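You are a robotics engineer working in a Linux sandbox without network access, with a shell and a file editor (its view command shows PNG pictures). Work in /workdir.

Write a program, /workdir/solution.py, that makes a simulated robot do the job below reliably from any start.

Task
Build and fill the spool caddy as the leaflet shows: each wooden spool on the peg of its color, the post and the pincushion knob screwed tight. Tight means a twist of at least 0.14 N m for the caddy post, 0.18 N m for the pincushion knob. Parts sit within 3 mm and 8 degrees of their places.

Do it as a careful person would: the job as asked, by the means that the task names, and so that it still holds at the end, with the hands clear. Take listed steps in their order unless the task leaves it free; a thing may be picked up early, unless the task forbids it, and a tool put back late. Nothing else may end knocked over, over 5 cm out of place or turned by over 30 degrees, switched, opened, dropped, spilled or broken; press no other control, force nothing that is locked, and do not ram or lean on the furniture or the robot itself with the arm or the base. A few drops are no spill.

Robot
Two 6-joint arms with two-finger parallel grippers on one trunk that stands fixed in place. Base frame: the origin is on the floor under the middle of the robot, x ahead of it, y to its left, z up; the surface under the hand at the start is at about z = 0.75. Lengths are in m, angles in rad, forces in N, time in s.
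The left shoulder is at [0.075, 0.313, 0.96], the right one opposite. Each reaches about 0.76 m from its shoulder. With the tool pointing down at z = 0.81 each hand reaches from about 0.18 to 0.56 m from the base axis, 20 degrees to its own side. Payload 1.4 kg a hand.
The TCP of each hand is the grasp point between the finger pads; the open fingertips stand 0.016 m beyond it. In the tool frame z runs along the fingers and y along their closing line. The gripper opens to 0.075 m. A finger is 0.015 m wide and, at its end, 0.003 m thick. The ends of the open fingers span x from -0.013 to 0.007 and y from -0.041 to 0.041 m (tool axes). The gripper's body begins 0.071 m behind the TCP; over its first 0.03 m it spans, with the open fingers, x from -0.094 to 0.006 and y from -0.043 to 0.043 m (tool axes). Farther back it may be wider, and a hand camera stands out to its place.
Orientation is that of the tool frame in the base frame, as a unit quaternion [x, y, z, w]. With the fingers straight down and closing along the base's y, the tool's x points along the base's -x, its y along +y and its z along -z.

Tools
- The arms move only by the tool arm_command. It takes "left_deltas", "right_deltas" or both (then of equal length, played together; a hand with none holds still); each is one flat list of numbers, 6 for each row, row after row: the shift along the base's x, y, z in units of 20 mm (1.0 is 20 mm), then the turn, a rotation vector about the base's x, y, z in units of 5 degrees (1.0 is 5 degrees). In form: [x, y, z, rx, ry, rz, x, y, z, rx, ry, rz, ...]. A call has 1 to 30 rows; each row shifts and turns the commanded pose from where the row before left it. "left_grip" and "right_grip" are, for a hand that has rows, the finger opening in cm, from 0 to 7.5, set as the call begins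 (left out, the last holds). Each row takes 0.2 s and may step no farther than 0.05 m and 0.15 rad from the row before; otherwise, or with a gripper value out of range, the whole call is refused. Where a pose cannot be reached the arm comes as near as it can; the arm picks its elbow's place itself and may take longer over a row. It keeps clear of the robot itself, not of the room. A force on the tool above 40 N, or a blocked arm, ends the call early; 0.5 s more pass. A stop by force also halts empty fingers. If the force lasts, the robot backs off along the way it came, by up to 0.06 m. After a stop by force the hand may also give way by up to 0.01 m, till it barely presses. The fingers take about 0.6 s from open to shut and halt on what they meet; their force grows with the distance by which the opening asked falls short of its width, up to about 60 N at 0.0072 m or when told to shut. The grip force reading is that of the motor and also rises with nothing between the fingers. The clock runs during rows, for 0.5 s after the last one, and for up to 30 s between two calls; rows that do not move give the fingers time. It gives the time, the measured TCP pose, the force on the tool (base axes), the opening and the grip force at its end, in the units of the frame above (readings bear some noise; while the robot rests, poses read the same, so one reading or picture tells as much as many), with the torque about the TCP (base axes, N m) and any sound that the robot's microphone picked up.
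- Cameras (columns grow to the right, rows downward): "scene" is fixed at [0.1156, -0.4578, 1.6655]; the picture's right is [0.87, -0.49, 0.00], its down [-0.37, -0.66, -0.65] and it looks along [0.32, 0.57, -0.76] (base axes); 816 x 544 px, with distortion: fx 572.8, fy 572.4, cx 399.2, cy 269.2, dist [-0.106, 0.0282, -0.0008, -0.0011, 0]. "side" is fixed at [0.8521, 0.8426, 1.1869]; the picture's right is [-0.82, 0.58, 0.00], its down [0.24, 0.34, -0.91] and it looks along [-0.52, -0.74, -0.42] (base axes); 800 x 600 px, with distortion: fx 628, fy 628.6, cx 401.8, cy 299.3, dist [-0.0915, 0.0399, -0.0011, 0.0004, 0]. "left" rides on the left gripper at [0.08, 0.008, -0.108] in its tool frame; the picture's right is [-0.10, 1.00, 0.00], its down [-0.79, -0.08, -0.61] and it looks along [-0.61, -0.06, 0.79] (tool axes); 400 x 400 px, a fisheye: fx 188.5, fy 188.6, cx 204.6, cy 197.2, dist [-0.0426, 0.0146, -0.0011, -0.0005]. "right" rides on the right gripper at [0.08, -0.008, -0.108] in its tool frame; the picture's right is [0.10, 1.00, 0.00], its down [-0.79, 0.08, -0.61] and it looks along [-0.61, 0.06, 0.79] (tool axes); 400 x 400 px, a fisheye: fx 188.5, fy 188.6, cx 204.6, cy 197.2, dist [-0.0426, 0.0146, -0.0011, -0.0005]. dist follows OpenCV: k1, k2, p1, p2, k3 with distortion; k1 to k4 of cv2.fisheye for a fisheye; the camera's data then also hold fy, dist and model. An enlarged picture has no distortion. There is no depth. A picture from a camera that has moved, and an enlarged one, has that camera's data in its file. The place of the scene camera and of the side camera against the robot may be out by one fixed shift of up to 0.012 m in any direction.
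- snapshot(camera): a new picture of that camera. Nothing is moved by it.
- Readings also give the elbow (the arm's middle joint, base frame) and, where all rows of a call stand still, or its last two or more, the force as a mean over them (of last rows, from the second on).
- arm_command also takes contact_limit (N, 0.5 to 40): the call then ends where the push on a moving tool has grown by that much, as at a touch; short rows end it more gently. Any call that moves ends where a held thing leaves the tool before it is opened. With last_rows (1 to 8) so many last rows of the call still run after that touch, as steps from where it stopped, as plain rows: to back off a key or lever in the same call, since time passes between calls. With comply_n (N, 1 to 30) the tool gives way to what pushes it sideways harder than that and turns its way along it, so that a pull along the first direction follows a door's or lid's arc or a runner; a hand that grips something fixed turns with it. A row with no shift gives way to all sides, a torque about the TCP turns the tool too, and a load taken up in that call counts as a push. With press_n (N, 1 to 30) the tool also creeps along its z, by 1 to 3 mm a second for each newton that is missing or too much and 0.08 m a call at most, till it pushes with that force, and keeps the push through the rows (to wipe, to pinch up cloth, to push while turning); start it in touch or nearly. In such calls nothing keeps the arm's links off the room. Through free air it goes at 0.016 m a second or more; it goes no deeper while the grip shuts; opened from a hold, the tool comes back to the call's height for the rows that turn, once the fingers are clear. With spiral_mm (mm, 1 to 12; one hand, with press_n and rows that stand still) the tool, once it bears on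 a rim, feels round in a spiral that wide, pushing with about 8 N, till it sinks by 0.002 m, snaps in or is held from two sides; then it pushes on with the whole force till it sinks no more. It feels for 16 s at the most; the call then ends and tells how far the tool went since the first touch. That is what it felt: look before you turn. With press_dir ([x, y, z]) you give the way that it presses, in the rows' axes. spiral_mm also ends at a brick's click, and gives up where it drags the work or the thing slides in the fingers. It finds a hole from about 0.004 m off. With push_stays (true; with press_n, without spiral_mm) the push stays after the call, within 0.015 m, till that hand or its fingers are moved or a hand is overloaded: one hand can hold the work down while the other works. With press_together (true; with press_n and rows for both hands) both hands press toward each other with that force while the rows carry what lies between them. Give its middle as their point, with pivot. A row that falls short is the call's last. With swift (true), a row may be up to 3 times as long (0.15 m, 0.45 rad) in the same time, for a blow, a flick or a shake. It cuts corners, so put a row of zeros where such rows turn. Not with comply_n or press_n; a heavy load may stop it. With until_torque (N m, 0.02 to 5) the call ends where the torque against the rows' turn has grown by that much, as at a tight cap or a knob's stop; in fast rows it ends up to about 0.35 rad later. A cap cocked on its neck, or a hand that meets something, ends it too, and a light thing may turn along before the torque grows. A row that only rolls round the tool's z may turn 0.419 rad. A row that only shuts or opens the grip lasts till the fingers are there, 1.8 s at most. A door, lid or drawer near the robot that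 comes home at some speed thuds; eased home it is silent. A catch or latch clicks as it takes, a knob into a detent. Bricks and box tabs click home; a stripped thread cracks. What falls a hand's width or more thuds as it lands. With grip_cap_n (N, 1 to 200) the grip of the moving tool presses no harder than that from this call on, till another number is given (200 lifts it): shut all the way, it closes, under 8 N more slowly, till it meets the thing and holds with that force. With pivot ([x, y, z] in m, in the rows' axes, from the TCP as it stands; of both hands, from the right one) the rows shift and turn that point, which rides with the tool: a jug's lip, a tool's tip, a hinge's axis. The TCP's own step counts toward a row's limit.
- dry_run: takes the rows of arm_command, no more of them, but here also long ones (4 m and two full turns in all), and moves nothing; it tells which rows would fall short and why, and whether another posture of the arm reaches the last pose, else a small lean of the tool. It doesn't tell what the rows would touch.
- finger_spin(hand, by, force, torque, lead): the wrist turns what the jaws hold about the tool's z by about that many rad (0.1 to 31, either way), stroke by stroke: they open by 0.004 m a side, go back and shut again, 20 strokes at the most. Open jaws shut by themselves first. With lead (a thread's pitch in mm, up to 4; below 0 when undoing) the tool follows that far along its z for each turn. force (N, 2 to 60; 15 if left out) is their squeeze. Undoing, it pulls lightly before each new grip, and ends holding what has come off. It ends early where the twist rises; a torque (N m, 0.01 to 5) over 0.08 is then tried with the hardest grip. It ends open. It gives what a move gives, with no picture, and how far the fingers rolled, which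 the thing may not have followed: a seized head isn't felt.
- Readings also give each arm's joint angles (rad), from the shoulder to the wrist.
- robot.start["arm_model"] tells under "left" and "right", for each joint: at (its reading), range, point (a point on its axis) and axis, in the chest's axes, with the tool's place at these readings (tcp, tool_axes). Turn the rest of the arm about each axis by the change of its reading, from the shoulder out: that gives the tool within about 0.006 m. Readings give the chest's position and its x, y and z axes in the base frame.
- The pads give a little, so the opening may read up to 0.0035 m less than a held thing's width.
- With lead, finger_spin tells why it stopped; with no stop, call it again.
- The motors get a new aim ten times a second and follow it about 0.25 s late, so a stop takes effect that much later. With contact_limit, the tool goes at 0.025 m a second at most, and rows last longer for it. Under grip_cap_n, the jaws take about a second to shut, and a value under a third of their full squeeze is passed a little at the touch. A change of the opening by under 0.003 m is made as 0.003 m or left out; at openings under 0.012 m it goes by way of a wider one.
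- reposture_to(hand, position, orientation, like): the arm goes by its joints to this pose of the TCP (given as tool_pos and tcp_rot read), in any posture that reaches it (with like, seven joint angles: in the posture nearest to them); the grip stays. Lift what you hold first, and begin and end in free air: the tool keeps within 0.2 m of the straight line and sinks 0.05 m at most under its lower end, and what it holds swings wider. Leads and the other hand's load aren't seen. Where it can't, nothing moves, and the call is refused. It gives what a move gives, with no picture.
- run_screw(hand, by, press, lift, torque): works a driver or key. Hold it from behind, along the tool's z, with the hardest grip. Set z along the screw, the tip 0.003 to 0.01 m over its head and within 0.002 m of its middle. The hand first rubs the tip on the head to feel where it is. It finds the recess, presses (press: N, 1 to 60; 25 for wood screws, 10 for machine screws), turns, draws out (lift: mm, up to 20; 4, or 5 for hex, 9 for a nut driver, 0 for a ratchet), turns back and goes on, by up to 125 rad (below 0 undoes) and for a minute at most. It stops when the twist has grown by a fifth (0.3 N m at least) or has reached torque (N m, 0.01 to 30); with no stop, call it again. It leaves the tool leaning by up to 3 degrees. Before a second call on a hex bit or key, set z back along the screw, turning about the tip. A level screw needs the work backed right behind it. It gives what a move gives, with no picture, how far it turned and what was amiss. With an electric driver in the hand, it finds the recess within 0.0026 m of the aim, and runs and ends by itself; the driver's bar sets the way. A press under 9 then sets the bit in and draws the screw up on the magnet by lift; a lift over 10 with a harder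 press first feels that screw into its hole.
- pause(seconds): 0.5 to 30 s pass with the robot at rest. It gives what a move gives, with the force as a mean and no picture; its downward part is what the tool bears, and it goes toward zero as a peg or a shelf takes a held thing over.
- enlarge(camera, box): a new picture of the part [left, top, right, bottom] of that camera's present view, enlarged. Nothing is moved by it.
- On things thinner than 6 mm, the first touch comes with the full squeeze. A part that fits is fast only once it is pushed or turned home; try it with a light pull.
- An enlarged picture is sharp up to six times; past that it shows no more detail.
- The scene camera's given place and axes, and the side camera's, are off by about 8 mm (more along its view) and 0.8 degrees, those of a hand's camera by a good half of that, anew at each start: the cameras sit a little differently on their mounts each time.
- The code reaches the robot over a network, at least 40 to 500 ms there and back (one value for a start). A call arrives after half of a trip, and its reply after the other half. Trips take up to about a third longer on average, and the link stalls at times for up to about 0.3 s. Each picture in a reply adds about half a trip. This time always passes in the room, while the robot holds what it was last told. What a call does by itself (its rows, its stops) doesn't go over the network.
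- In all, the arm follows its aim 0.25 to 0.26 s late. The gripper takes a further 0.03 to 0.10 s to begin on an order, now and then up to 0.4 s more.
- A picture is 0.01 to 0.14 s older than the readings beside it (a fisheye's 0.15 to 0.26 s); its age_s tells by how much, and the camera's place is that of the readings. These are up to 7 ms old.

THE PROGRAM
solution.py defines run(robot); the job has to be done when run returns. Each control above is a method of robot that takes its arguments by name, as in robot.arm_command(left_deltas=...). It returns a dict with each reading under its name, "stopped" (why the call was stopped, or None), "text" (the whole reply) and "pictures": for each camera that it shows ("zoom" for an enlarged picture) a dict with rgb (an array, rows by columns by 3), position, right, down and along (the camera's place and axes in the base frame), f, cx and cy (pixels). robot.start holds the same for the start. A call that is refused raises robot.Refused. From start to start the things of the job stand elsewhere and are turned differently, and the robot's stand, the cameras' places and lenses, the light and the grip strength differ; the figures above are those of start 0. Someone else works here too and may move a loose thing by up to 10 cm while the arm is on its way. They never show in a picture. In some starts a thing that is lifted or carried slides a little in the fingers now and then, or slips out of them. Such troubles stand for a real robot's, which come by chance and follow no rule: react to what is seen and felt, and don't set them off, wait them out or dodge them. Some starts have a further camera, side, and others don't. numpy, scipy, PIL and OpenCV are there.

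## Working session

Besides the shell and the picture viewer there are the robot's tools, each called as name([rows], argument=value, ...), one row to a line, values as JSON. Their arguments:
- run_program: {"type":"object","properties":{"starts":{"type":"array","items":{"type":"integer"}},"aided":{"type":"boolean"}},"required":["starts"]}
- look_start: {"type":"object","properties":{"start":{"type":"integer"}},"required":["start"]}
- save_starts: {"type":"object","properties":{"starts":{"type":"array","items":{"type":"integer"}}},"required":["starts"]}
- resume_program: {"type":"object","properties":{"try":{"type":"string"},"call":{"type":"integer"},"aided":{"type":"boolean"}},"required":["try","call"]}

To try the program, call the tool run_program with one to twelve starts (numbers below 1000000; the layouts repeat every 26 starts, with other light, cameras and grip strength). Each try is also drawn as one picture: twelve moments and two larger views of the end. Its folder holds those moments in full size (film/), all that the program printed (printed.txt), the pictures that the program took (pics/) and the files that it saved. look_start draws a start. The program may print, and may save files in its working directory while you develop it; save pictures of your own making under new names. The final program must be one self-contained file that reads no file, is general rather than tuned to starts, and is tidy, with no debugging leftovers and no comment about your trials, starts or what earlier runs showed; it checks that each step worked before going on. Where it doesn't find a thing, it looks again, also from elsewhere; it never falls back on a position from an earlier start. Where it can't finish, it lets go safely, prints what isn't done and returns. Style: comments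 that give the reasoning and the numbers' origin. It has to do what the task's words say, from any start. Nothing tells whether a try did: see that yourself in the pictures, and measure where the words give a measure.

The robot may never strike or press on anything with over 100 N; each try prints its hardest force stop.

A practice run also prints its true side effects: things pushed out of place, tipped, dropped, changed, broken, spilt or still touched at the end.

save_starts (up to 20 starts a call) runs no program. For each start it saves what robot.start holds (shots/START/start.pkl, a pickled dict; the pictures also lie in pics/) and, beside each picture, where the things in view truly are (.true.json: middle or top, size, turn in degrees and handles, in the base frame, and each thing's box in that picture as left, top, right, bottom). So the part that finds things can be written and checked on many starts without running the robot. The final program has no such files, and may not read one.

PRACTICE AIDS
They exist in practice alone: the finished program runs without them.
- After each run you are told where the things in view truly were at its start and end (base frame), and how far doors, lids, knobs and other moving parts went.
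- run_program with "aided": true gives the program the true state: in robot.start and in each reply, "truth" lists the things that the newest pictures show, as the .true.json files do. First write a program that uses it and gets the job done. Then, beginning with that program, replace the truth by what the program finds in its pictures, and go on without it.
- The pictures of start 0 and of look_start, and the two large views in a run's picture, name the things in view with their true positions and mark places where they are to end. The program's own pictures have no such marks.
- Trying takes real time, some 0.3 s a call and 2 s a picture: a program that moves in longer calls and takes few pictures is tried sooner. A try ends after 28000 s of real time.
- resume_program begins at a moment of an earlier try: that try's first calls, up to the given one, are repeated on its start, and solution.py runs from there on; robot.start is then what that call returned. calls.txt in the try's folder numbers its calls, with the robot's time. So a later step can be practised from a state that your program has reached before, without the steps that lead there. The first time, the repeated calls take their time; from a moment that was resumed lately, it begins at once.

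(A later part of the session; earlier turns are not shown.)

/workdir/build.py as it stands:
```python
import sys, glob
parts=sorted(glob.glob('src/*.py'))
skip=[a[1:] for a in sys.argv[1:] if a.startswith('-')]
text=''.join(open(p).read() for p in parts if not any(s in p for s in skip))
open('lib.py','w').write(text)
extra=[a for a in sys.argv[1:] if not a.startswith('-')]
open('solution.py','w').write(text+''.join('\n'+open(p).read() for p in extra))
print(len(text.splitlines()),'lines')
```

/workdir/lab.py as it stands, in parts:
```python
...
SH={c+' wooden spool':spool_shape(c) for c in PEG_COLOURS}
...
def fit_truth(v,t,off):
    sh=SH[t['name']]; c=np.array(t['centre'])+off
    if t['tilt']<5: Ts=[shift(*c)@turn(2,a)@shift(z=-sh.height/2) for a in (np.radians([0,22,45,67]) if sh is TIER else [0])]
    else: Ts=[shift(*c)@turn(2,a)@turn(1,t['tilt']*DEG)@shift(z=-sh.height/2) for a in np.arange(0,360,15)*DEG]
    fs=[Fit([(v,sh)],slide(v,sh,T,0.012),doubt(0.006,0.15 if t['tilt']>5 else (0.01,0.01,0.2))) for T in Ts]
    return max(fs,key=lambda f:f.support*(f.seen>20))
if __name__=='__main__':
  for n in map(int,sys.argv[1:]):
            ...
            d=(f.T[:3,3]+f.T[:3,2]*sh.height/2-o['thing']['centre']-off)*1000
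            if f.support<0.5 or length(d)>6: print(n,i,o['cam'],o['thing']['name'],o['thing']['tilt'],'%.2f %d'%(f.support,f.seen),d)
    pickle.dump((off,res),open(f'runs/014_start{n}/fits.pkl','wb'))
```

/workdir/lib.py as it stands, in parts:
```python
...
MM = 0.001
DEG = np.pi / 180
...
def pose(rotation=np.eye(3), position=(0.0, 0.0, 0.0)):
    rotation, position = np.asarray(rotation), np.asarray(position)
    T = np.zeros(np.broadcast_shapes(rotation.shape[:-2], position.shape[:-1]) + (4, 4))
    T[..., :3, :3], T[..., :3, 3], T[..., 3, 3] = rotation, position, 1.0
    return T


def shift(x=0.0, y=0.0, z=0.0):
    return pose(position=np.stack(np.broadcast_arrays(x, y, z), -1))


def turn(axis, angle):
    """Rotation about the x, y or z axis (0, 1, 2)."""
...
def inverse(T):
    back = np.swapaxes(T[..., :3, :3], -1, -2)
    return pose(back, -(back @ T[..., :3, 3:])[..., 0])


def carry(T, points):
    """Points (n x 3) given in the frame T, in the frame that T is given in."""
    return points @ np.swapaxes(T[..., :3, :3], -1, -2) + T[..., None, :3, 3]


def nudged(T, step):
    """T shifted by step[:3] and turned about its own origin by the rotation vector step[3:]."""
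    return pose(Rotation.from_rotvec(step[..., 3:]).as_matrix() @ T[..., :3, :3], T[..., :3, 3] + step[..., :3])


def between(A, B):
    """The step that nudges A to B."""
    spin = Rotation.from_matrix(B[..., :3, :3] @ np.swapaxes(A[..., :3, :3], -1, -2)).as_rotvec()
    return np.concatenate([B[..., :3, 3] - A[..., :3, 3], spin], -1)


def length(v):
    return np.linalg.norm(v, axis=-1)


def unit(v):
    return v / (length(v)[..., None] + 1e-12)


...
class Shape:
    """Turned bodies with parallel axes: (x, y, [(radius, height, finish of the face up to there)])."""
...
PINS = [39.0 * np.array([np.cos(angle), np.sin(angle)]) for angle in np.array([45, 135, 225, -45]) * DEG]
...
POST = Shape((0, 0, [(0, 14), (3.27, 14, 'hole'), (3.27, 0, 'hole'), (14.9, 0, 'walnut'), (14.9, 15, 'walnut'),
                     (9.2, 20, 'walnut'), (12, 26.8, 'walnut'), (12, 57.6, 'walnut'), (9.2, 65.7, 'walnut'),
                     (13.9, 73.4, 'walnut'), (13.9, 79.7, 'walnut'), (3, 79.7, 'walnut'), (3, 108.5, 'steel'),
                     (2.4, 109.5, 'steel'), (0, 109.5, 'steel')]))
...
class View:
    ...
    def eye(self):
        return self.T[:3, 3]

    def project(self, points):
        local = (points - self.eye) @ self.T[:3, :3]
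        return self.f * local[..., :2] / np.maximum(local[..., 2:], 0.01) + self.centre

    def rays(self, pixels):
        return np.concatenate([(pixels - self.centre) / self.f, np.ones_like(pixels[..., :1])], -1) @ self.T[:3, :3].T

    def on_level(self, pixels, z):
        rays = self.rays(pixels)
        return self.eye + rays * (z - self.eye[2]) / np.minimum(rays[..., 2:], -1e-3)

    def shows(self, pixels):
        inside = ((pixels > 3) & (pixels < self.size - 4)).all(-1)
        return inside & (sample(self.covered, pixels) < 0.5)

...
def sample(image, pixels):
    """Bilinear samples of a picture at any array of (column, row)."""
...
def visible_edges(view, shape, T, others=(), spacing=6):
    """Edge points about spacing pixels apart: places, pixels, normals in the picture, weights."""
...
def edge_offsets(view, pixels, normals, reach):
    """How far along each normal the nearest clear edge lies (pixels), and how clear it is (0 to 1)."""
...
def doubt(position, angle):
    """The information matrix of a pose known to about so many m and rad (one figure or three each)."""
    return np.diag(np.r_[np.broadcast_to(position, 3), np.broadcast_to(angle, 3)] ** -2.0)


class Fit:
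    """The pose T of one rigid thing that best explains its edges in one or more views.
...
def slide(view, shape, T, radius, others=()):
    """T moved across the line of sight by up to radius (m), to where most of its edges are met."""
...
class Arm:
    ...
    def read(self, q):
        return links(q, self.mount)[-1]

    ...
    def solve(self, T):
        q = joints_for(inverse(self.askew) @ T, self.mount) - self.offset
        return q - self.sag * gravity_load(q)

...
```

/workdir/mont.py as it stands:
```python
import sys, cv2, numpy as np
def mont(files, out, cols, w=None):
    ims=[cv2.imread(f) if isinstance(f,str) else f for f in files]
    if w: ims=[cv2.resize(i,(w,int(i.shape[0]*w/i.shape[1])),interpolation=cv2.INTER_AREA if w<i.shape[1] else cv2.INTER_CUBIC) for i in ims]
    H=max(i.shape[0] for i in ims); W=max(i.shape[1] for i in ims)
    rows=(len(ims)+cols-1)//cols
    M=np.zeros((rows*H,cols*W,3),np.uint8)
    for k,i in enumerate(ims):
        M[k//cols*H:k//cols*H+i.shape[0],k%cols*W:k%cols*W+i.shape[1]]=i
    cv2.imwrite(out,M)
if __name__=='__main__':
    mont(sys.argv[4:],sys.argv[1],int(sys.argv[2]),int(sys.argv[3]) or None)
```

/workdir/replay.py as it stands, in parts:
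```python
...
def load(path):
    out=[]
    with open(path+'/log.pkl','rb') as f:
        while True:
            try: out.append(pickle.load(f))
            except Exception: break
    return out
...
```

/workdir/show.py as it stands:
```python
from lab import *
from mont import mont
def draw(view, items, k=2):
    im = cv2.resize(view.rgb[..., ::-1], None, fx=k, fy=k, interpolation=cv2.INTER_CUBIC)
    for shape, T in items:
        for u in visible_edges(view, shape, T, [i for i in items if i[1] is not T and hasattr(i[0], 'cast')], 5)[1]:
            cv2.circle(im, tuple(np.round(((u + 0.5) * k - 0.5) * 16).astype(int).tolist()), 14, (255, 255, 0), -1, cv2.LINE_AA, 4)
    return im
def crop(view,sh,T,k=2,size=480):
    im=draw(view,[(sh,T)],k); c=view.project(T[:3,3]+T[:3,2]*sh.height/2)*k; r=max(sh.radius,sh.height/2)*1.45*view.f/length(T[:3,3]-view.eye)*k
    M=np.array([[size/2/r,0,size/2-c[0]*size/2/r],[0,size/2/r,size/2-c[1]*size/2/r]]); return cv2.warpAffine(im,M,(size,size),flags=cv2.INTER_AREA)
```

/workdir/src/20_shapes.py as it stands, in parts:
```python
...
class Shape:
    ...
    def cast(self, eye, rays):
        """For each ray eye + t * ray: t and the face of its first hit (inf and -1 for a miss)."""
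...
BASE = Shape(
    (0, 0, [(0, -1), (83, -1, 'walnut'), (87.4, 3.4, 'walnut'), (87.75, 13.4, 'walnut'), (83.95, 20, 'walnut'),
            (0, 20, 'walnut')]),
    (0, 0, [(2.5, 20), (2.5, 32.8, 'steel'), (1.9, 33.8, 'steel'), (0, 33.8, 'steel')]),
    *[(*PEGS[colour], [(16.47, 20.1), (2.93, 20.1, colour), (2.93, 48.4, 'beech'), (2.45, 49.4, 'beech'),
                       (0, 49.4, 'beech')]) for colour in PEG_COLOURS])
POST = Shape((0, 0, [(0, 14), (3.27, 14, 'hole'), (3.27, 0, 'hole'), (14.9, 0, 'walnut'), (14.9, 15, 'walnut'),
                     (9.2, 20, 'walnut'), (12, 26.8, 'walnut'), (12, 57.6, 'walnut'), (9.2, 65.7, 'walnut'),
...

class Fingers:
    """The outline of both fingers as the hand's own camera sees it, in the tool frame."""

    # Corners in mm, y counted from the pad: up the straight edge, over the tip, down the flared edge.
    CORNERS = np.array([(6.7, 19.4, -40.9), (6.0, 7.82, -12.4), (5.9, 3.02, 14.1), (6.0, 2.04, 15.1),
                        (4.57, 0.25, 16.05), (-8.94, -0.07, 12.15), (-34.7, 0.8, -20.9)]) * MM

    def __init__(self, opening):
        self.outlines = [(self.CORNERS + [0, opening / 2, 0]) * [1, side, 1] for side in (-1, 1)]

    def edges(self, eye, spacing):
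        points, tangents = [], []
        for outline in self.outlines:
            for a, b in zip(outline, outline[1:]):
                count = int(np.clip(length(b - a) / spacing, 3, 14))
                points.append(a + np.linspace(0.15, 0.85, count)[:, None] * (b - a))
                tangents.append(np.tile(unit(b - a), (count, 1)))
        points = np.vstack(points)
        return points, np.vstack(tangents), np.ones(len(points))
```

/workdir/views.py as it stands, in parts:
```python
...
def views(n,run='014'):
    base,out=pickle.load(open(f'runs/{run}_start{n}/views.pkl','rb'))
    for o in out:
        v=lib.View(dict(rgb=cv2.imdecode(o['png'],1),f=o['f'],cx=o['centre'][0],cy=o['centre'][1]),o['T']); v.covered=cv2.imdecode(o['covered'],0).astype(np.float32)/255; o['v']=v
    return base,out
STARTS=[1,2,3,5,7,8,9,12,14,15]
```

View /workdir/v/a.png

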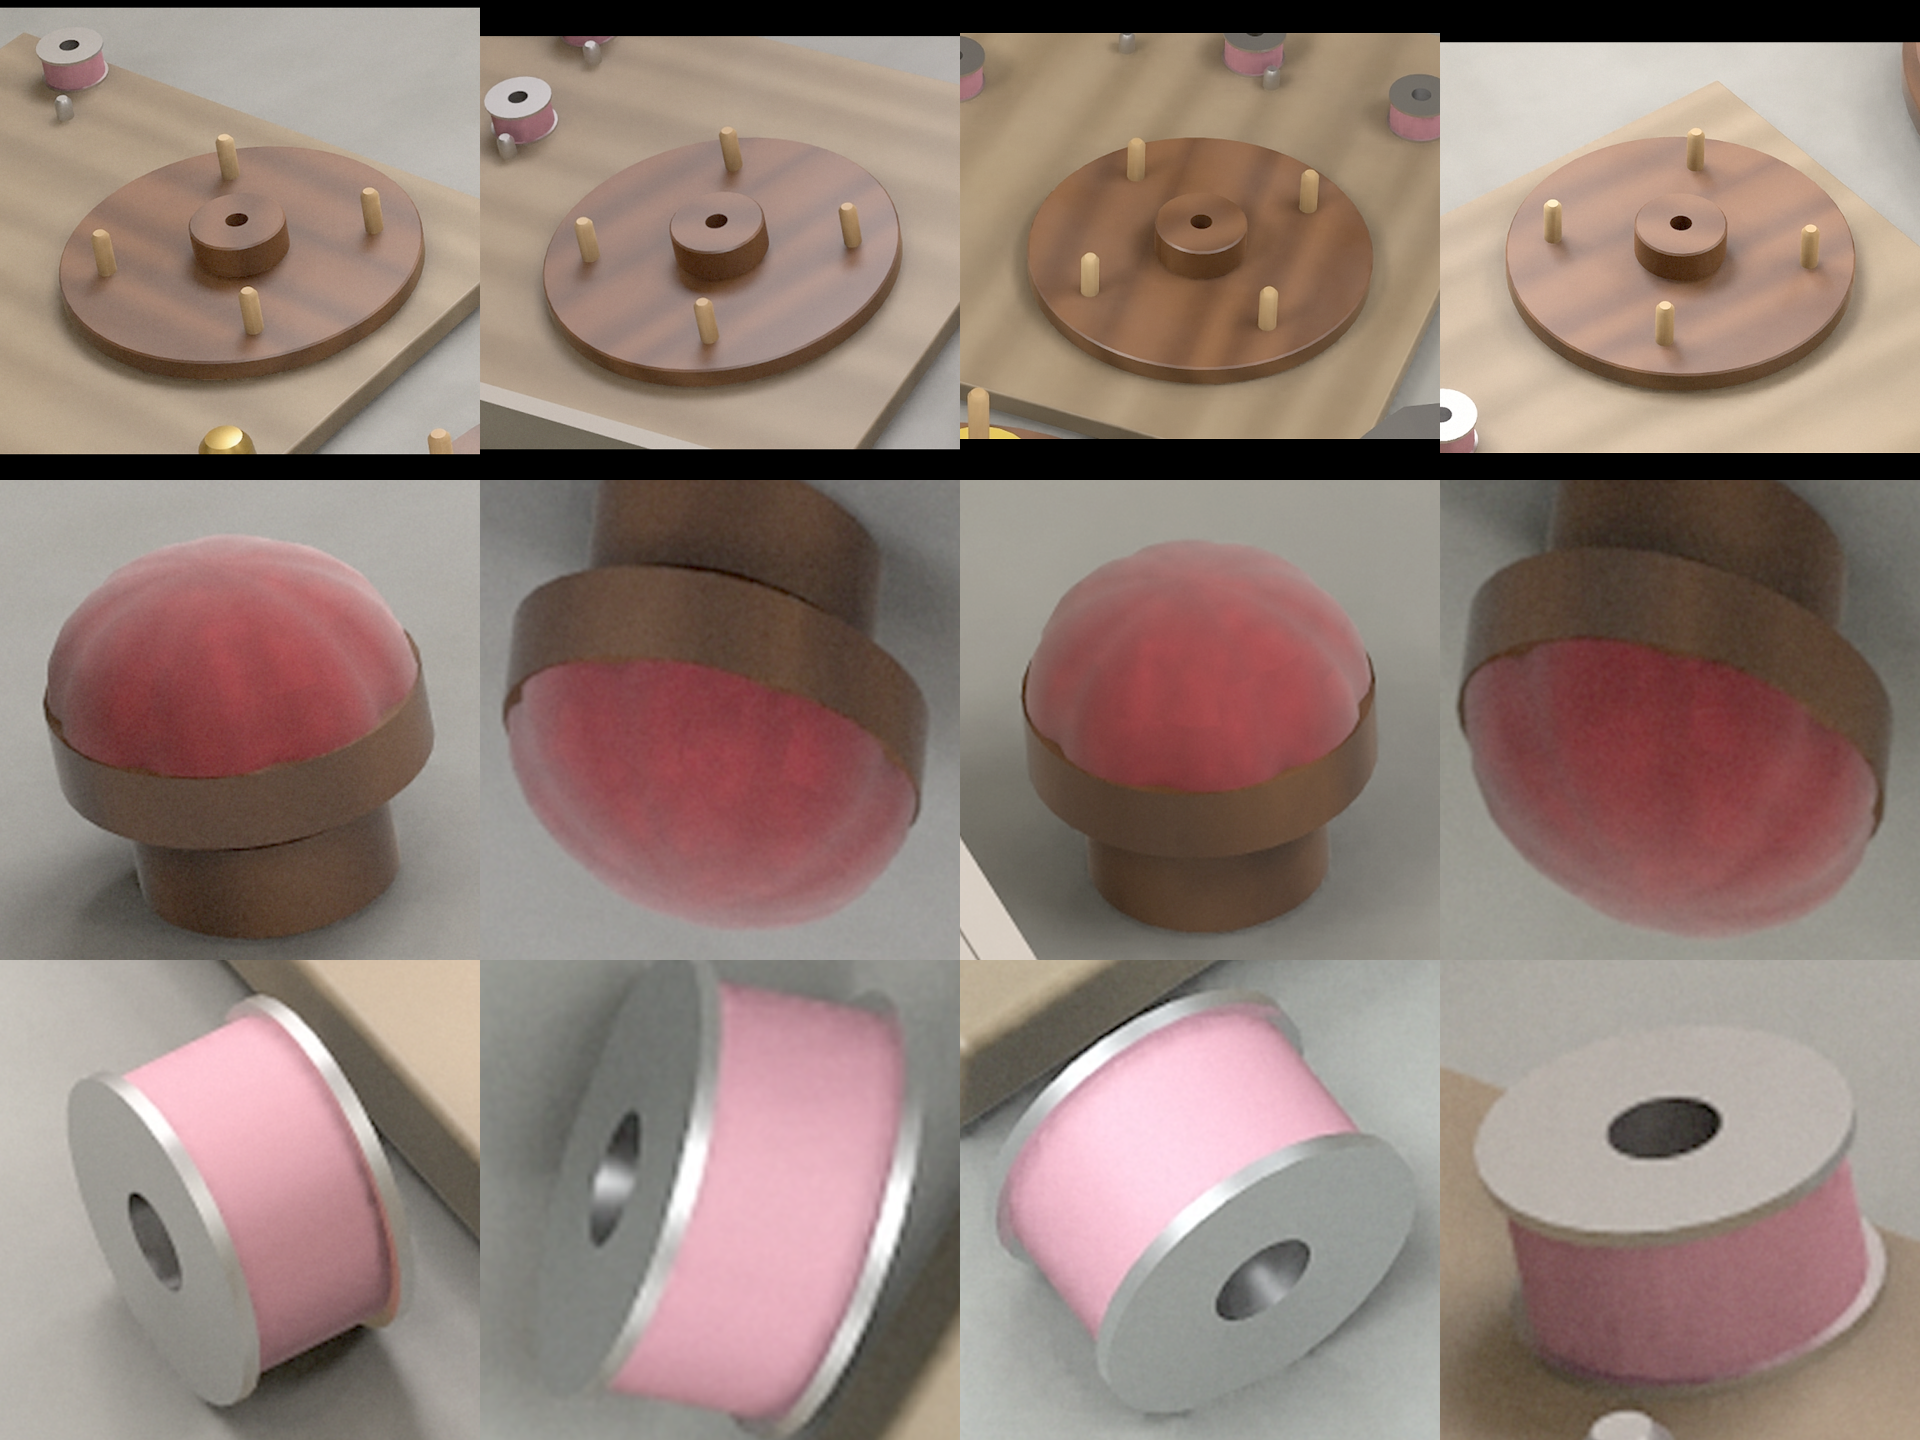

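```bash
cd /workdir && cat > shapefit.py <<'E'
from show import *
import copy, lib
def refine(bodies, obs, iters=8, tie=None, sig=0.25):
    """obs: list of [view, T, prior, T0]. bodies[0] own nodes; bodies[1:] share nodes of bodies[1]."""
    for it in range(iters):
        sh=Shape(*bodies); reach=[4,3,3,2,2,2,2,2,2,2,2,2][it]
        groups=[bodies[0][2]]+([bodies[1][2]] if len(bodies)>1 else []); off=np.cumsum([0]+[len(g) for g in groups]); N=2*off[-1]
        H=np.eye(N)/(sig*MM)**2; g=np.zeros(N); sup=[]; rms=[]
        for o in obs:
            v,T,prior,T0=o
            f=Fit([(v,sh)],T,prior,reaches=(reach,2)); 
            f.T=f.T; pts,px,nor,w=visible_edges(v,sh,f.T,(),4)
            if len(pts)<10: continue
            d,clear=edge_offsets(v,px,nor,reach); sup.append(f.support)
            local=(pts-v.eye)@v.T[:3,:3]; by=np.c_[nor,-(nor*local[:,:2]).sum(1)/local[:,2]]*v.f/local[:,2:]@v.T[:3,:3].T
            A=np.c_[by,np.cross(pts-f.T[:3,3],by)]; P=carry(inverse(f.T),pts)/MM; byl=by@f.T[:3,:3]; B=np.zeros((len(P),N))
            best=np.full(len(P),9.)
            for bi,(x,y,prof) in enumerate(bodies):
                rad=P[:,:2]-[x,y]; r=length(rad); rz=np.c_[r,P[:,2]]; o0=off[min(bi,1)]; br=(byl[:,:2]*unit(rad)).sum(1)
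                for k,(a,b) in enumerate(zip(prof,prof[1:])):
                    a,b=np.array(a[:2],float),np.array(b[:2],float); u=np.clip((rz-a)@(b-a)/((b-a)@(b-a)),0,1); dist=length(rz-a-u[:,None]*(b-a)); m=dist<best-1e-6; best[m]=dist[m]; B[m]=0
                    for kk,ww in ((k,1-u),(k+1,u)): B[m,2*(o0+kk)]=(ww*br)[m]; B[m,2*(o0+kk)+1]=(ww*byl[:,2])[m]
            say=w*clear/(1+(d/(0.3*reach))**2)**2; rms.append(np.sqrt((say*d*d).sum()/say.sum()))
            Haa=A.T@(A*say[:,None])+prior; Hab=A.T@(B*say[:,None]); ga=A.T@(say*d)+prior@between(f.T,T0); K=np.linalg.solve(Haa,np.c_[Hab,ga])
            H+=B.T@(B*say[:,None])-Hab.T@K[:,:-1]; g+=B.T@(say*d)-Hab.T@K[:,-1]; o[1]=nudged(f.T,K[:,-1]*0)
        if tie:
            for a,b,s in tie: c=np.zeros(N); c[a]=1; 
        for t in tie or ():
            c=np.zeros(N); c[t[0]]=1
            if t[1] is not None: c[t[1]]=-t[2]
            H+=np.outer(c,c)*1e14
        x=np.linalg.solve(H,g)/MM
        new=[[(round(p[0]+x[2*(o0+k)],3) if p[0]>0.02 else p[0],round(p[1]+x[2*(o0+k)+1],3),*p[2:]) for k,p in enumerate(gr)] for gr,o0 in zip(groups,off)]
        bodies=[(b[0],b[1],new[min(i,1)]) for i,b in enumerate(bodies)]
        print(it,'support %.3f rms %.3f'%(np.mean(sup),np.mean(rms)),'max step %.2f'%np.abs(x).max())
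    for n in new: print([(round(float(p[0]),2),round(float(p[1]),2),*p[2:]) for p in n])
    return bodies
def auto_ties(profs):
    T=[];o=0
    for prof in profs:
        for k,p in enumerate(prof):
            if p[1]==0 or (o and k==0): T.append((2*(o+k)+1,None,0))
        for k,(a,b) in enumerate(zip(prof,prof[1:])):
            if a[0]==b[0]: T.append((2*(o+k),2*(o+k+1),1))
            if a[1]==b[1]: T.append((2*(o+k)+1,2*(o+k+1)+1,1))
        o+=len(prof)
    return T
def gather(names,sh):
    obs=[]
    for n in STARTS:
        if n in (7,): continue
        b,o=views(n); off,res=pickle.load(open(f'runs/014_start{n}/fits.pkl','rb'))
        for i,x in enumerate(o):
            if x['kind']=='close' and any(k in x['thing']['name'] for k in names):
                t=x['thing']; v=x['v']; c=np.array(t['centre'])+off
                if sh is POST:
                    if res[i][2]<50: continue
                    T=res[i][0]; a=np.arctan2(T[1,2],T[0,2]); Ts=[shift(*c)@turn(2,a+k*DEG)@turn(1,t['tilt']*DEG)@shift(z=-sh.height/2) for k in range(-9,10,3)]; pr=doubt(0.001,0.1)
                elif t['tilt']>5: continue
                else:
                    z=0.759 if t['foot_top_z'][0]>0.755 else 0.75
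                    Ts=[shift(*c[:2],z+off[2])@turn(2,np.radians(t['yaw'])+k) for k in ((-0.03,0,0.03) if 'tier' in names else (0,))]; pr=doubt((0.006,0.006,0.0007),(0.004,0.004,0.05))
                fs=[]
                for T in Ts:
                    S=slide(v,sh,T,0.012); p=v.on_level(v.project(S[:3,3]),T[2,3]); S=pose(S[:3,:3],p); fs.append((Fit([(v,sh)],S,pr),S))
                f,S=max(fs,key=lambda f:f[0].support)
                if f.support>0.35 and f.seen>40: obs.append([v,f.T,pr,S if sh is not POST else f.T])
    print(len(obs),'views'); return obs
B={'tier':[(0,0,[(3.2,0),(52.6,0,'walnut'),(52.6,6.4,'walnut'),(52.0,7.0,'walnut'),(13,7.0,'walnut'),(13,17.4,'walnut'),(12.4,18,'walnut'),(3.2,18,'walnut'),(3.2,0,'hole')]),
           *[(*pin,[(2.65,7.0),(2.65,19.8,'beech'),(1.85,21,'beech'),(0,21,'beech')]) for pin in PINS]],
 'knob':[(0,0,[(0,0),(15.8,0,'walnut'),(15.8,13,'walnut'),(22.9,17.8,'walnut'),(22.9,27.9,'walnut'),(22,28,'cushion'),(21.5,32,'cushion'),(19.55,36,'cushion'),(14,41,'cushion'),(7.4,44,'cushion'),(0.01,45,'cushion')])],
 'bobbin':[(0,0,[(3.1,0),(10.25,0,'steel'),(10.25,0.8,'steel'),(9.2,0.8,'steel'),(9.2,10.7,'pink'),(10.25,10.7,'steel'),(10.25,11.5,'steel'),(3.1,11.5,'steel'),(3.1,0,'hole')])],
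 'thimble':[(0,0,[(0,0),(9.47,0,'brass'),(9.47,1.9,'brass'),(8.8,3.4,'brass'),(7.1,17.5,'brass'),(4.9,20.8,'brass'),(0,20.8,'brass')])],
 'spool':[(0,0,[(3.5,0),(4.8,0,'beech'),(12.43,0,'red'),(14.5,0,'beech'),(14.9,0.4,'beech'),(14.9,2.4,'beech'),(12,5.2,'beech'),(14.04,5.2,'red'),(14.04,35,'red'),(12,35,'red'),(14.9,37.8,'beech'),(14.9,39.8,'beech'),(14.5,40.2,'beech'),(12.43,40.2,'beech'),(4.8,40.2,'red'),(3.5,40.2,'beech'),(3.5,0,'hole')])],
 'post':[(0,0,[(0,14),(3.27,14,'hole'),(3.27,0,'hole'),(14.9,0,'walnut'),(14.9,15,'walnut'),(9.2,20,'walnut'),(12,26.8,'walnut'),(12,57.6,'walnut'),(9.2,65.7,'walnut'),(13.9,73.4,'walnut'),(13.9,79.7,'walnut'),(3,79.7,'walnut'),(3,108.5,'steel'),(2.4,109.5,'steel'),(0,109.5,'steel')])]}
if __name__=='__main__':
  for k in sys.argv[1:]:
    print('==',k); sh=POST if k=='post' else Shape(*B[k]); obs=gather([k],sh)
    if k=='spool': obs=obs[::2]
    refine(B[k],obs,6,auto_ties([b[2] for b in B[k][:2]]))
E
(python3 shapefit.py tier knob post > l1.txt 2>&1 &  python3 shapefit.py bobbin thimble spool > l2.txt 2>&1; wait; cat l1.txt l2.txt | grep -v '^[1-4] ')
```

```text
== tier
18 views
0 support 0.621 rms 0.458 max step 0.67
5 support 0.721 rms 0.231 max step 0.07
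[(3.2, 0.0), (52.88, 0.0, 'walnut'), (52.88, 6.35, 'walnut'), (52.48, 6.72, 'walnut'), (13.33, 6.72, 'walnut'), (13.33, 17.66, 'walnut'), (12.71, 17.73, 'walnut'), (3.27, 17.73, 'walnut'), (3.27, 0.0, 'hole')]
[(2.71, 7.0), (2.71, 19.18, 'beech'), (1.66, 20.77, 'beech'), (0.0, 20.77, 'beech')]
== knob
18 views
0 support 0.461 rms 0.476 max step 0.15
5 support 0.490 rms 0.272 max step 0.04
[(0.0, 0.0), (15.8, 0.0, 'walnut'), (15.8, 13.04, 'walnut'), (22.95, 17.69, 'walnut'), (22.95, 27.74, 'walnut'), (22.23, 27.61, 'cushion'), (21.71, 31.7, 'cushion'), (19.75, 35.77, 'cushion'), (14.41, 40.63, 'cushion'), (7.33, 43.82, 'cushion'), (0.01, 44.7, 'cushion')]
== post
15 views
0 support 0.731 rms 0.387 max step 0.21
5 support 0.755 rms 0.244 max step 0.01
[(0.0, 14.0), (3.19, 14.0, 'hole'), (3.19, 0.0, 'hole'), (14.92, -0.0, 'walnut'), (14.92, 14.84, 'walnut'), (8.97, 20.08, 'walnut'), (11.97, 26.66, 'walnut'), (11.97, 57.47, 'walnut'), (9.1, 65.64, 'walnut'), (13.92, 73.61, 'walnut'), (13.92, 79.69, 'walnut'), (2.95, 79.69, 'walnut'), (2.95, 108.29, 'steel'), (2.06, 109.64, 'steel'), (0.0, 109.64, 'steel')]
== bobbin
47 views
0 support 0.552 rms 0.464 max step 0.17
5 support 0.659 rms 0.193 max step 0.01
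[(3.12, -0.0), (10.29, -0.0, 'steel'), (10.29, 1.05, 'steel'), (9.39, 1.05, 'steel'), (9.39, 10.47, 'pink'), (10.29, 10.47, 'steel'), (10.29, 11.54, 'steel'), (3.11, 11.54, 'steel'), (3.11, 0.0, 'hole')]
== thimble
18 views
0 support 0.740 rms 0.361 max step 0.10
5 support 0.785 rms 0.195 max step 0.01
[(0.0, -0.0), (9.56, -0.0, 'brass'), (9.56, 1.94, 'brass'), (8.88, 3.33, 'brass'), (7.14, 17.63, 'brass'), (5.0, 20.85, 'brass'), (0.0, 20.85, 'brass')]
== spool
109 views
0 support 0.836 rms 0.323 max step 0.26
5 support 0.863 rms 0.202 max step 0.36
[(3.5, -0.0), (4.8, -0.0, 'beech'), (12.43, -0.0, 'red'), (14.76, -0.0, 'beech'), (14.94, 1.45, 'beech'), (14.94, 2.11, 'beech'), (12.0, 5.09, 'beech'), (14.04, 5.09, 'red'), (14.04, 35.15, 'red'), (12.47, 35.15, 'red'), (14.8, 37.73, 'beech'), (14.8, 39.96, 'beech'), (14.5, 40.23, 'beech'), (12.42, 40.23, 'beech'), (4.78, 40.23, 'red'), (3.48, 40.23, 'beech'), (3.48, 0.0, 'hole')]
```

```bash
cd /workdir && python3 - <<'E'
s=open('src/20_shapes.py').read()
a=s.index('POST = Shape'); b=s.index('class Fingers')
s=s[:a]+'''POST = Shape((0, 0, [(0, 14), (3.2, 14, 'hole'), (3.2, 0, 'hole'), (14.92, 0, 'walnut'), (14.92, 14.85, 'walnut'),
                     (9, 20.1, 'walnut'), (11.97, 26.7, 'walnut'), (11.97, 57.5, 'walnut'), (9.1, 65.65, 'walnut'),
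                     (13.92, 73.6, 'walnut'), (13.92, 79.7, 'walnut'), (2.95, 79.7, 'walnut'), (2.95, 108.4, 'steel'),
                     (2.1, 109.6, 'steel'), (0, 109.6, 'steel')]))
TIER = Shape(
    (0, 0, [(3.27, 0), (52.9, 0, 'walnut'), (52.9, 6.4, 'walnut'), (52.5, 6.8, 'walnut'), (13.33, 6.8, 'walnut'),
            (13.33, 17.7, 'walnut'), (3.27, 17.7, 'walnut'), (3.27, 0, 'hole')]),
    *[(*pin, [(2.7, 6.8), (2.7, 19.2, 'beech'), (1.7, 20.8, 'beech'), (0, 20.8, 'beech')]) for pin in PINS])
KNOB = Shape((0, 0, [(0, 12), (3.2, 12, 'hole'), (3.2, 0, 'hole'), (15.8, 0, 'walnut'), (15.8, 13, 'walnut'),
                     (22.95, 17.7, 'walnut'), (22.95, 27.7, 'walnut'), (21.7, 31.7, 'cushion'), (19.75, 35.8, 'cushion'),
                     (14.4, 40.6, 'cushion'), (7.3, 43.8, 'cushion'), (0, 44.7, 'cushion')]))
THIMBLE = Shape((0, 0, [(0, 19), (6.3, 17, 'brass'), (8.4, 0, 'brass'), (9.55, 0, 'brass'), (9.55, 1.95, 'brass'),
                        (8.88, 3.3, 'brass'), (7.14, 17.6, 'brass'), (5, 20.85, 'brass'), (0, 20.85, 'brass')]))
BOBBIN = Shape((0, 0, [(3.1, 0), (10.29, 0, 'steel'), (10.29, 1.05, 'steel'), (9.39, 1.05, 'steel'), (9.39, 10.5, 'pink'),
                       (10.29, 10.5, 'steel'), (10.29, 11.55, 'steel'), (3.1, 11.55, 'steel'), (3.1, 0, 'hole')]))


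def spool_shape(colour):
    return Shape((0, 0, [(3.5, 0), (4.8, 0, 'beech'), (12.42, 0, colour), (14.5, 0, 'beech'), (14.86, 0.35, 'beech'),
                         (14.86, 2.3, 'beech'), (12.3, 5.1, 'beech'), (14.04, 5.1, colour), (14.04, 35.1, colour),
                         (12.3, 35.1, colour), (14.86, 37.9, 'beech'), (14.86, 39.85, 'beech'), (14.5, 40.2, 'beech'),
                         (12.42, 40.2, 'beech'), (4.8, 40.2, colour), (3.5, 40.2, 'beech'), (3.5, 0, 'hole')]))


'''+s[b:]
open('src/20_shapes.py','w').write(s)
s=open('lab.py').read()
s=s.replace("(np.radians([0,22,45,67]) if sh is TIER else [0])","(np.radians(t['yaw']+np.array([-2,0,2])) if sh is TIER else [0])").replace("np.arange(0,360,15)*DEG]","np.arange(0,360,6)*DEG]")
s=s.replace("if f.support<0.5 or length(d)>6","if f.support<0.45 or length(d)>9")
open('lab.py','w').write(s)
E
python3 build.py; (python3 lab.py 1 2 3 5 7 > l1.txt &  python3 lab.py 8 9 12 14 15 > l2.txt; wait; cat l1.txt l2.txt)
cat > colours.py <<'E'
from show import *
import collections
def board_poses(out,off):
    B={t['name']:t for o in out for t in o.get('truth',[]) if 'board' in t['name']}
    return [shift(*(np.array(t['centre'][:2])+off[:2]),0.759)@turn(2,t['yaw']*DEG) for t in B.values()]
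def grid(v,st=3):
    return np.stack(np.meshgrid(np.arange(2,v.size[0]-2,st),np.arange(2,v.size[1]-2,st)),-1).astype(float)
def label(v,sh,T,px):
    t,f=sh.cast((v.eye-T[:3,3])@T[:3,:3],v.rays(px.reshape(-1,2))@T[:3,:3]); return f.reshape(px.shape[:2])
def grey(v):
    p=v.smooth[::4,::4][v.covered[::4,::4]<.5].reshape(-1,3)+4; L=np.log(p); c=np.c_[L[:,0]-L[:,1],L[:,2]-L[:,1]]
    m=(np.abs(c[:,0]-0.02)<0.17)&(np.abs(c[:,1]+0.03)<0.17)&(p[:,1]>55)&(p[:,1]<200)
    return np.median(p[m],0)-4,m.mean()
if __name__=='__main__':
    S=[];G=[]
    for n in STARTS:
        base,out=views(n); off,res=pickle.load(open(f'runs/014_start{n}/fits.pkl','rb')); boards=board_poses(out,off)
        for i,o in enumerate(out):
            v=o['v']
            if o['kind']=='wide':
                g,share=grey(v); G.append((n,o['cam'],g,share))
                px=grid(v,6); P=v.on_level(px,0.759); free=v.shows(px)
                for t in o['truth']:
                    if 'board' not in t['name']: free&=length(np.cross(unit(v.rays(px)),np.array(t['centre'])+off-v.eye))>max(t['size'])*0.7+0.003
                for B in boards:
                    l=carry(inverse(B),P.reshape(-1,3)).reshape(P.shape); m=free&(np.abs(l[...,:2]).max(-1)<0.085)&(P[...,0]<0.55)
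                    if m.sum()>50 and n!=12: S.append((n,o['cam'],'board',g,sample(v.smooth,px[m])[::3]))
                m=free&(P[...,0]>0.25)&(P[...,0]<0.4)&(np.abs(P[...,1])<0.45)
                if m.sum()>50 and n!=12: S.append((n,o['cam'],'table',g,sample(v.smooth,px[m])[::6]))
                px=grid(v,2); c=v.project(base[:3,3])
                if v.shows(c) and o['cam']!='scene':
                    px=px[::1,::1]; near=length(px-c)<0.1*v.f/length(base[:3,3]-v.eye); ys,xs=np.where(near); px=px[ys.min():ys.max(),xs.min():xs.max()]
                    f=Fit([(v,BASE)],slide(v,BASE,base,0.008),doubt(0.005,0.02))
                    if f.support>0.6:
                        F=label(v,BASE,f.T,px); fin=np.array(BASE.finish+['none'])[F]
                        for k in set(BASE.finish):
                            m=cv2.erode((fin==k).astype(np.uint8),np.ones((3,3)))>0; m&=v.shows(px)
                            if m.sum()>3: S.append((n,o['cam'],k if k!='walnut' else 'basewood',g,sample(v.smooth,px[m])[::max(1,m.sum()//150)]))
            if o['kind']=='close' and res[i][1]>0.45:
                sh=SH[o['thing']['name']]; px=grid(v,3); F=label(v,sh,res[i][0],px); fin=np.array(sh.finish+['none'])[F]
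                for k in set(sh.finish):
                    m=cv2.erode((fin==k).astype(np.uint8),np.ones((3,3)))>0; m&=v.shows(px)
                    if m.sum()>3: S.append((n,o['cam'],k,g,sample(v.smooth,px[m])[::max(1,m.sum()//200)]))
    pickle.dump((S,G),open('colours.pkl','wb'))
    for n in STARTS:
        for cam in ('scene','left','right'):
            g=np.array([x[2] for x in G if x[:2]==(n,cam)]); 
            if len(g): print(n,cam,'G',g[:,1].min().round(),np.median(g[:,1]).round(),g[:,1].max().round(),'R/G',np.percentile(np.log(g[:,0]/g[:,1]),[0,50,100]),'B/G',np.percentile(np.log(g[:,2]/g[:,1]),[0,50,100]))
E
python3 colours.py
```

```text
746 lines
1 21 scene pink-wound steel bobbin 0 0.13 250 [-1.75 -0.27 -0.1 ]
2 22 scene pincushion knob 0 0.42 248 [-0.03  0.19  0.48]
5 22 scene pink-wound steel bobbin 0 0.41 257 [1.2  0.73 0.23]
7 49 right pink-wound steel bobbin 0 0.00 0 [0. 0. 0.]
7 56 right pink-wound steel bobbin 90 0.00 0 [0. 0. 0.]
9 21 scene pink-wound steel bobbin 0 0.42 209 [-7.25 -7.43 -8.06]
9 22 scene pink-wound steel bobbin 0 0.43 216 [-8.34 -8.47 -9.6 ]
14 24 scene pincushion knob 0 0.41 298 [ 2.95  2.01 -0.59]
14 27 scene pink-wound steel bobbin 0 0.01 205 [ 8.41 -9.22 -2.84]
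15 8 scene white wooden spool 0 0.40 401 [ 3.16 -2.66 -5.32]
15 11 scene blue wooden spool 0 0.01 426 [12.58  1.63  2.94]
15 24 scene pincushion knob 0 0.41 316 [-0.38 -1.04 -0.28]
1 scene G 121.0 145.0 156.0 R/G [0.05 0.05 0.06] B/G [-0.11 -0.1  -0.09]
1 left G 134.0 138.0 149.0 R/G [0.07 0.07 0.08] B/G [-0.12 -0.11 -0.1 ]
1 right G 120.0 134.0 154.0 R/G [0.04 0.05 0.06] B/G [-0.11 -0.09 -0.08]
2 scene G 137.0 156.0 173.0 R/G [0.02 0.03 0.06] B/G [-0.14 -0.11 -0.1 ]
2 left G 129.0 168.0 182.0 R/G [0.03 0.05 0.06] B/G [-0.15 -0.15 -0.13]
2 right G 141.0 153.0 168.0 R/G [0.03 0.03 0.04] B/G [-0.14 -0.13 -0.12]
3 scene G 105.0 120.0 137.0 R/G [0.01 0.03 0.09] B/G [-0.08 -0.07 -0.05]
3 left G 119.0 134.0 145.0 R/G [-0.01 -0.01  0.04] B/G [-0.09 -0.05 -0.05]
3 right G 124.0 128.0 146.0 R/G [0.02 0.03 0.04] B/G [-0.05 -0.04 -0.03]
5 scene G 106.0 137.0 148.0 R/G [0.   0.   0.02] B/G [-0.09 -0.08 -0.07]
5 left G 136.0 151.0 166.0 R/G [0.01 0.01 0.06] B/G [-0.08 -0.06 -0.06]
5 right G 140.0 150.0 169.0 R/G [-0.    0.01  0.01] B/G [-0.09 -0.08 -0.06]
7 scene G 136.0 171.0 184.0 R/G [0.03 0.04 0.05] B/G [-0.11 -0.08 -0.06]
7 left G 130.0 167.0 178.0 R/G [-0.04 -0.04  0.01] B/G [-0.09 -0.04 -0.03]
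7 right G 140.0 155.0 164.0 R/G [0.01 0.01 0.02] B/G [-0.07 -0.06 -0.06]
8 scene G 104.0 133.0 152.0 R/G [0.03 0.04 0.09] B/G [-0.11 -0.08 -0.05]
8 left G 124.0 136.0 156.0 R/G [0.01 0.01 0.07] B/G [-0.11 -0.08 -0.07]
8 right G 113.0 133.0 142.0 R/G [-0.01 -0.01  0.  ] B/G [-0.09 -0.07 -0.06]
9 scene G 109.0 129.0 143.0 R/G [0.04 0.05 0.11] B/G [-0.08 -0.05 -0.04]
9 left G 133.0 138.0 149.0 R/G [-0.03 -0.02  0.01] B/G [-0.03  0.    0.01]
9 right G 105.0 115.0 126.0 R/G [0.02 0.03 0.04] B/G [-0.04 -0.03 -0.02]
12 scene G 104.0 154.0 187.0 R/G [-0.03 -0.03  0.13] B/G [-0.15 -0.05 -0.03]
12 left G 122.0 139.0 164.0 R/G [0.02 0.03 0.08] B/G [-0.1  -0.09 -0.07]
12 right G 132.0 155.0 156.0 R/G [0.01 0.05 0.1 ] B/G [-0.18 -0.12 -0.08]
14 scene G 97.0 118.0 135.0 R/G [-0.03 -0.02  0.02] B/G [-0.01  0.    0.04]
14 left G 125.0 138.0 150.0 R/G [-0.05 -0.04 -0.01] B/G [-0.02 -0.01 -0.  ]
14 right G 119.0 134.0 143.0 R/G [-0.01  0.    0.1 ] B/G [-0.08 -0.03 -0.02]
15 scene G 69.0 122.0 175.0 R/G [0.03 0.04 0.08] B/G [-0.11 -0.1  -0.07]
15 left G 147.0 155.0 167.0 R/G [0.01 0.01 0.02] B/G [-0.1  -0.08 -0.08]
15 right G 104.0 115.0 127.0 R/G [0.02 0.02 0.04] B/G [-0.1  -0.09 -0.08]
```

```bash
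cd /workdir && python3 - <<'E'
import os,sys; os.chdir('/workdir'); sys.path.insert(0,'.')
import pickle,numpy as np,cv2
np.set_printoptions(precision=2,suppress=True,linewidth=200)
S,G=pickle.load(open('colours.pkl','rb'))
ims=[]
col={'red':(0,0,255),'orange':(0,140,255),'yellow':(0,220,220),'green':(0,160,0),'blue':(255,0,0),'purple':(200,0,150),'white':(255,255,255),'pink':(200,150,255),'brass':(0,100,100),'cushion':(100,0,140),'walnut':(20,40,90),'basewood':(0,0,0),'beech':(150,220,255),'board':(200,200,0),'table':(60,60,60),'steel':(255,180,120)}
for mode in (0,1):
  for ax in (0,1):
    im=np.full((800,900,3),170,np.uint8); pts=[]
    for n,cam,k,g,p in S:
        if k not in col: continue
        p=p[:: max(1,len(p)//40)]
        if mode: p=p*(np.array([140,137,127])/g)**np.array(1.0)
        L=np.log(p+12); a=L[:,0]-L[:,1]; b=L[:,1]-L[:,2]; l=np.log(p.max(1)+12)
        for x,y,z in zip(a,b,l): pts.append((int(350+x*330),int(480-y*330) if ax==0 else int(780-(z-3.3)*330),col[k]))
    np.random.shuffle(idx:=np.arange(len(pts)))
    for i in idx: cv2.circle(im,pts[i][:2],1,pts[i][2],-1)
    ims.append(im)
from mont import mont
mont(ims,'v/a.png',2)
for k in col:
    p=np.vstack([x[4] for x in S if x[2]==k]); L=np.log(p+12); f=np.c_[L[:,0]-L[:,1],L[:,1]-L[:,2],np.log(p.max(1)+12)]
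    print(k,len(p),np.median(p,0),f.mean(0),f.std(0))
E
```

```text
red 6643 [159.67  52.44  52.17] [0.99 0.02 5.05] [0.09 0.04 0.31]
orange 6551 [193.81 103.03  50.24] [0.58 0.66 5.23] [0.1  0.09 0.28]
yellow 6669 [201.93 163.44  49.03] [0.21 1.12 5.27] [0.06 0.13 0.26]
green 6316 [ 59.42 111.74  66.98] [-0.56  0.49  4.72] [0.08 0.06 0.32]
blue 6500 [ 57.62  79.94 141.15] [-0.3  -0.5   4.95] [0.06 0.05 0.3 ]
purple 6994 [ 95.09  67.09 121.08] [ 0.33 -0.51  4.79] [0.04 0.08 0.32]
white 7037 [210.71 202.3  191.35] [0.05 0.08 5.33] [0.04 0.06 0.25]
pink 9501 [114.6   65.31  69.87] [ 0.47 -0.06  4.83] [0.07 0.06 0.31]
brass 4317 [88.08 66.88 25.3 ] [0.24 0.75 4.69] [0.06 0.12 0.27]
cushion 3540 [119.69  47.49  48.74] [ 0.76 -0.01  4.85] [0.21 0.04 0.26]
walnut 11961 [86.67 57.83 40.36] [0.31 0.23 4.54] [0.09 0.1  0.4 ]
basewood 8368 [103.01  67.68  48.48] [0.33 0.24 4.76] [0.08 0.09 0.25]
beech 35107 [162.3  125.98  80.34] [0.24 0.41 5.13] [0.06 0.08 0.28]
board 10084 [138.74 115.5   88.27] [0.16 0.23 5.  ] [0.04 0.06 0.19]
table 44493 [149.1  147.58 139.39] [0.02 0.05 5.05] [0.03 0.04 0.29]
steel 14884 [123.75 118.95 116.78] [0.03 0.04 4.96] [0.05 0.05 0.36]
```

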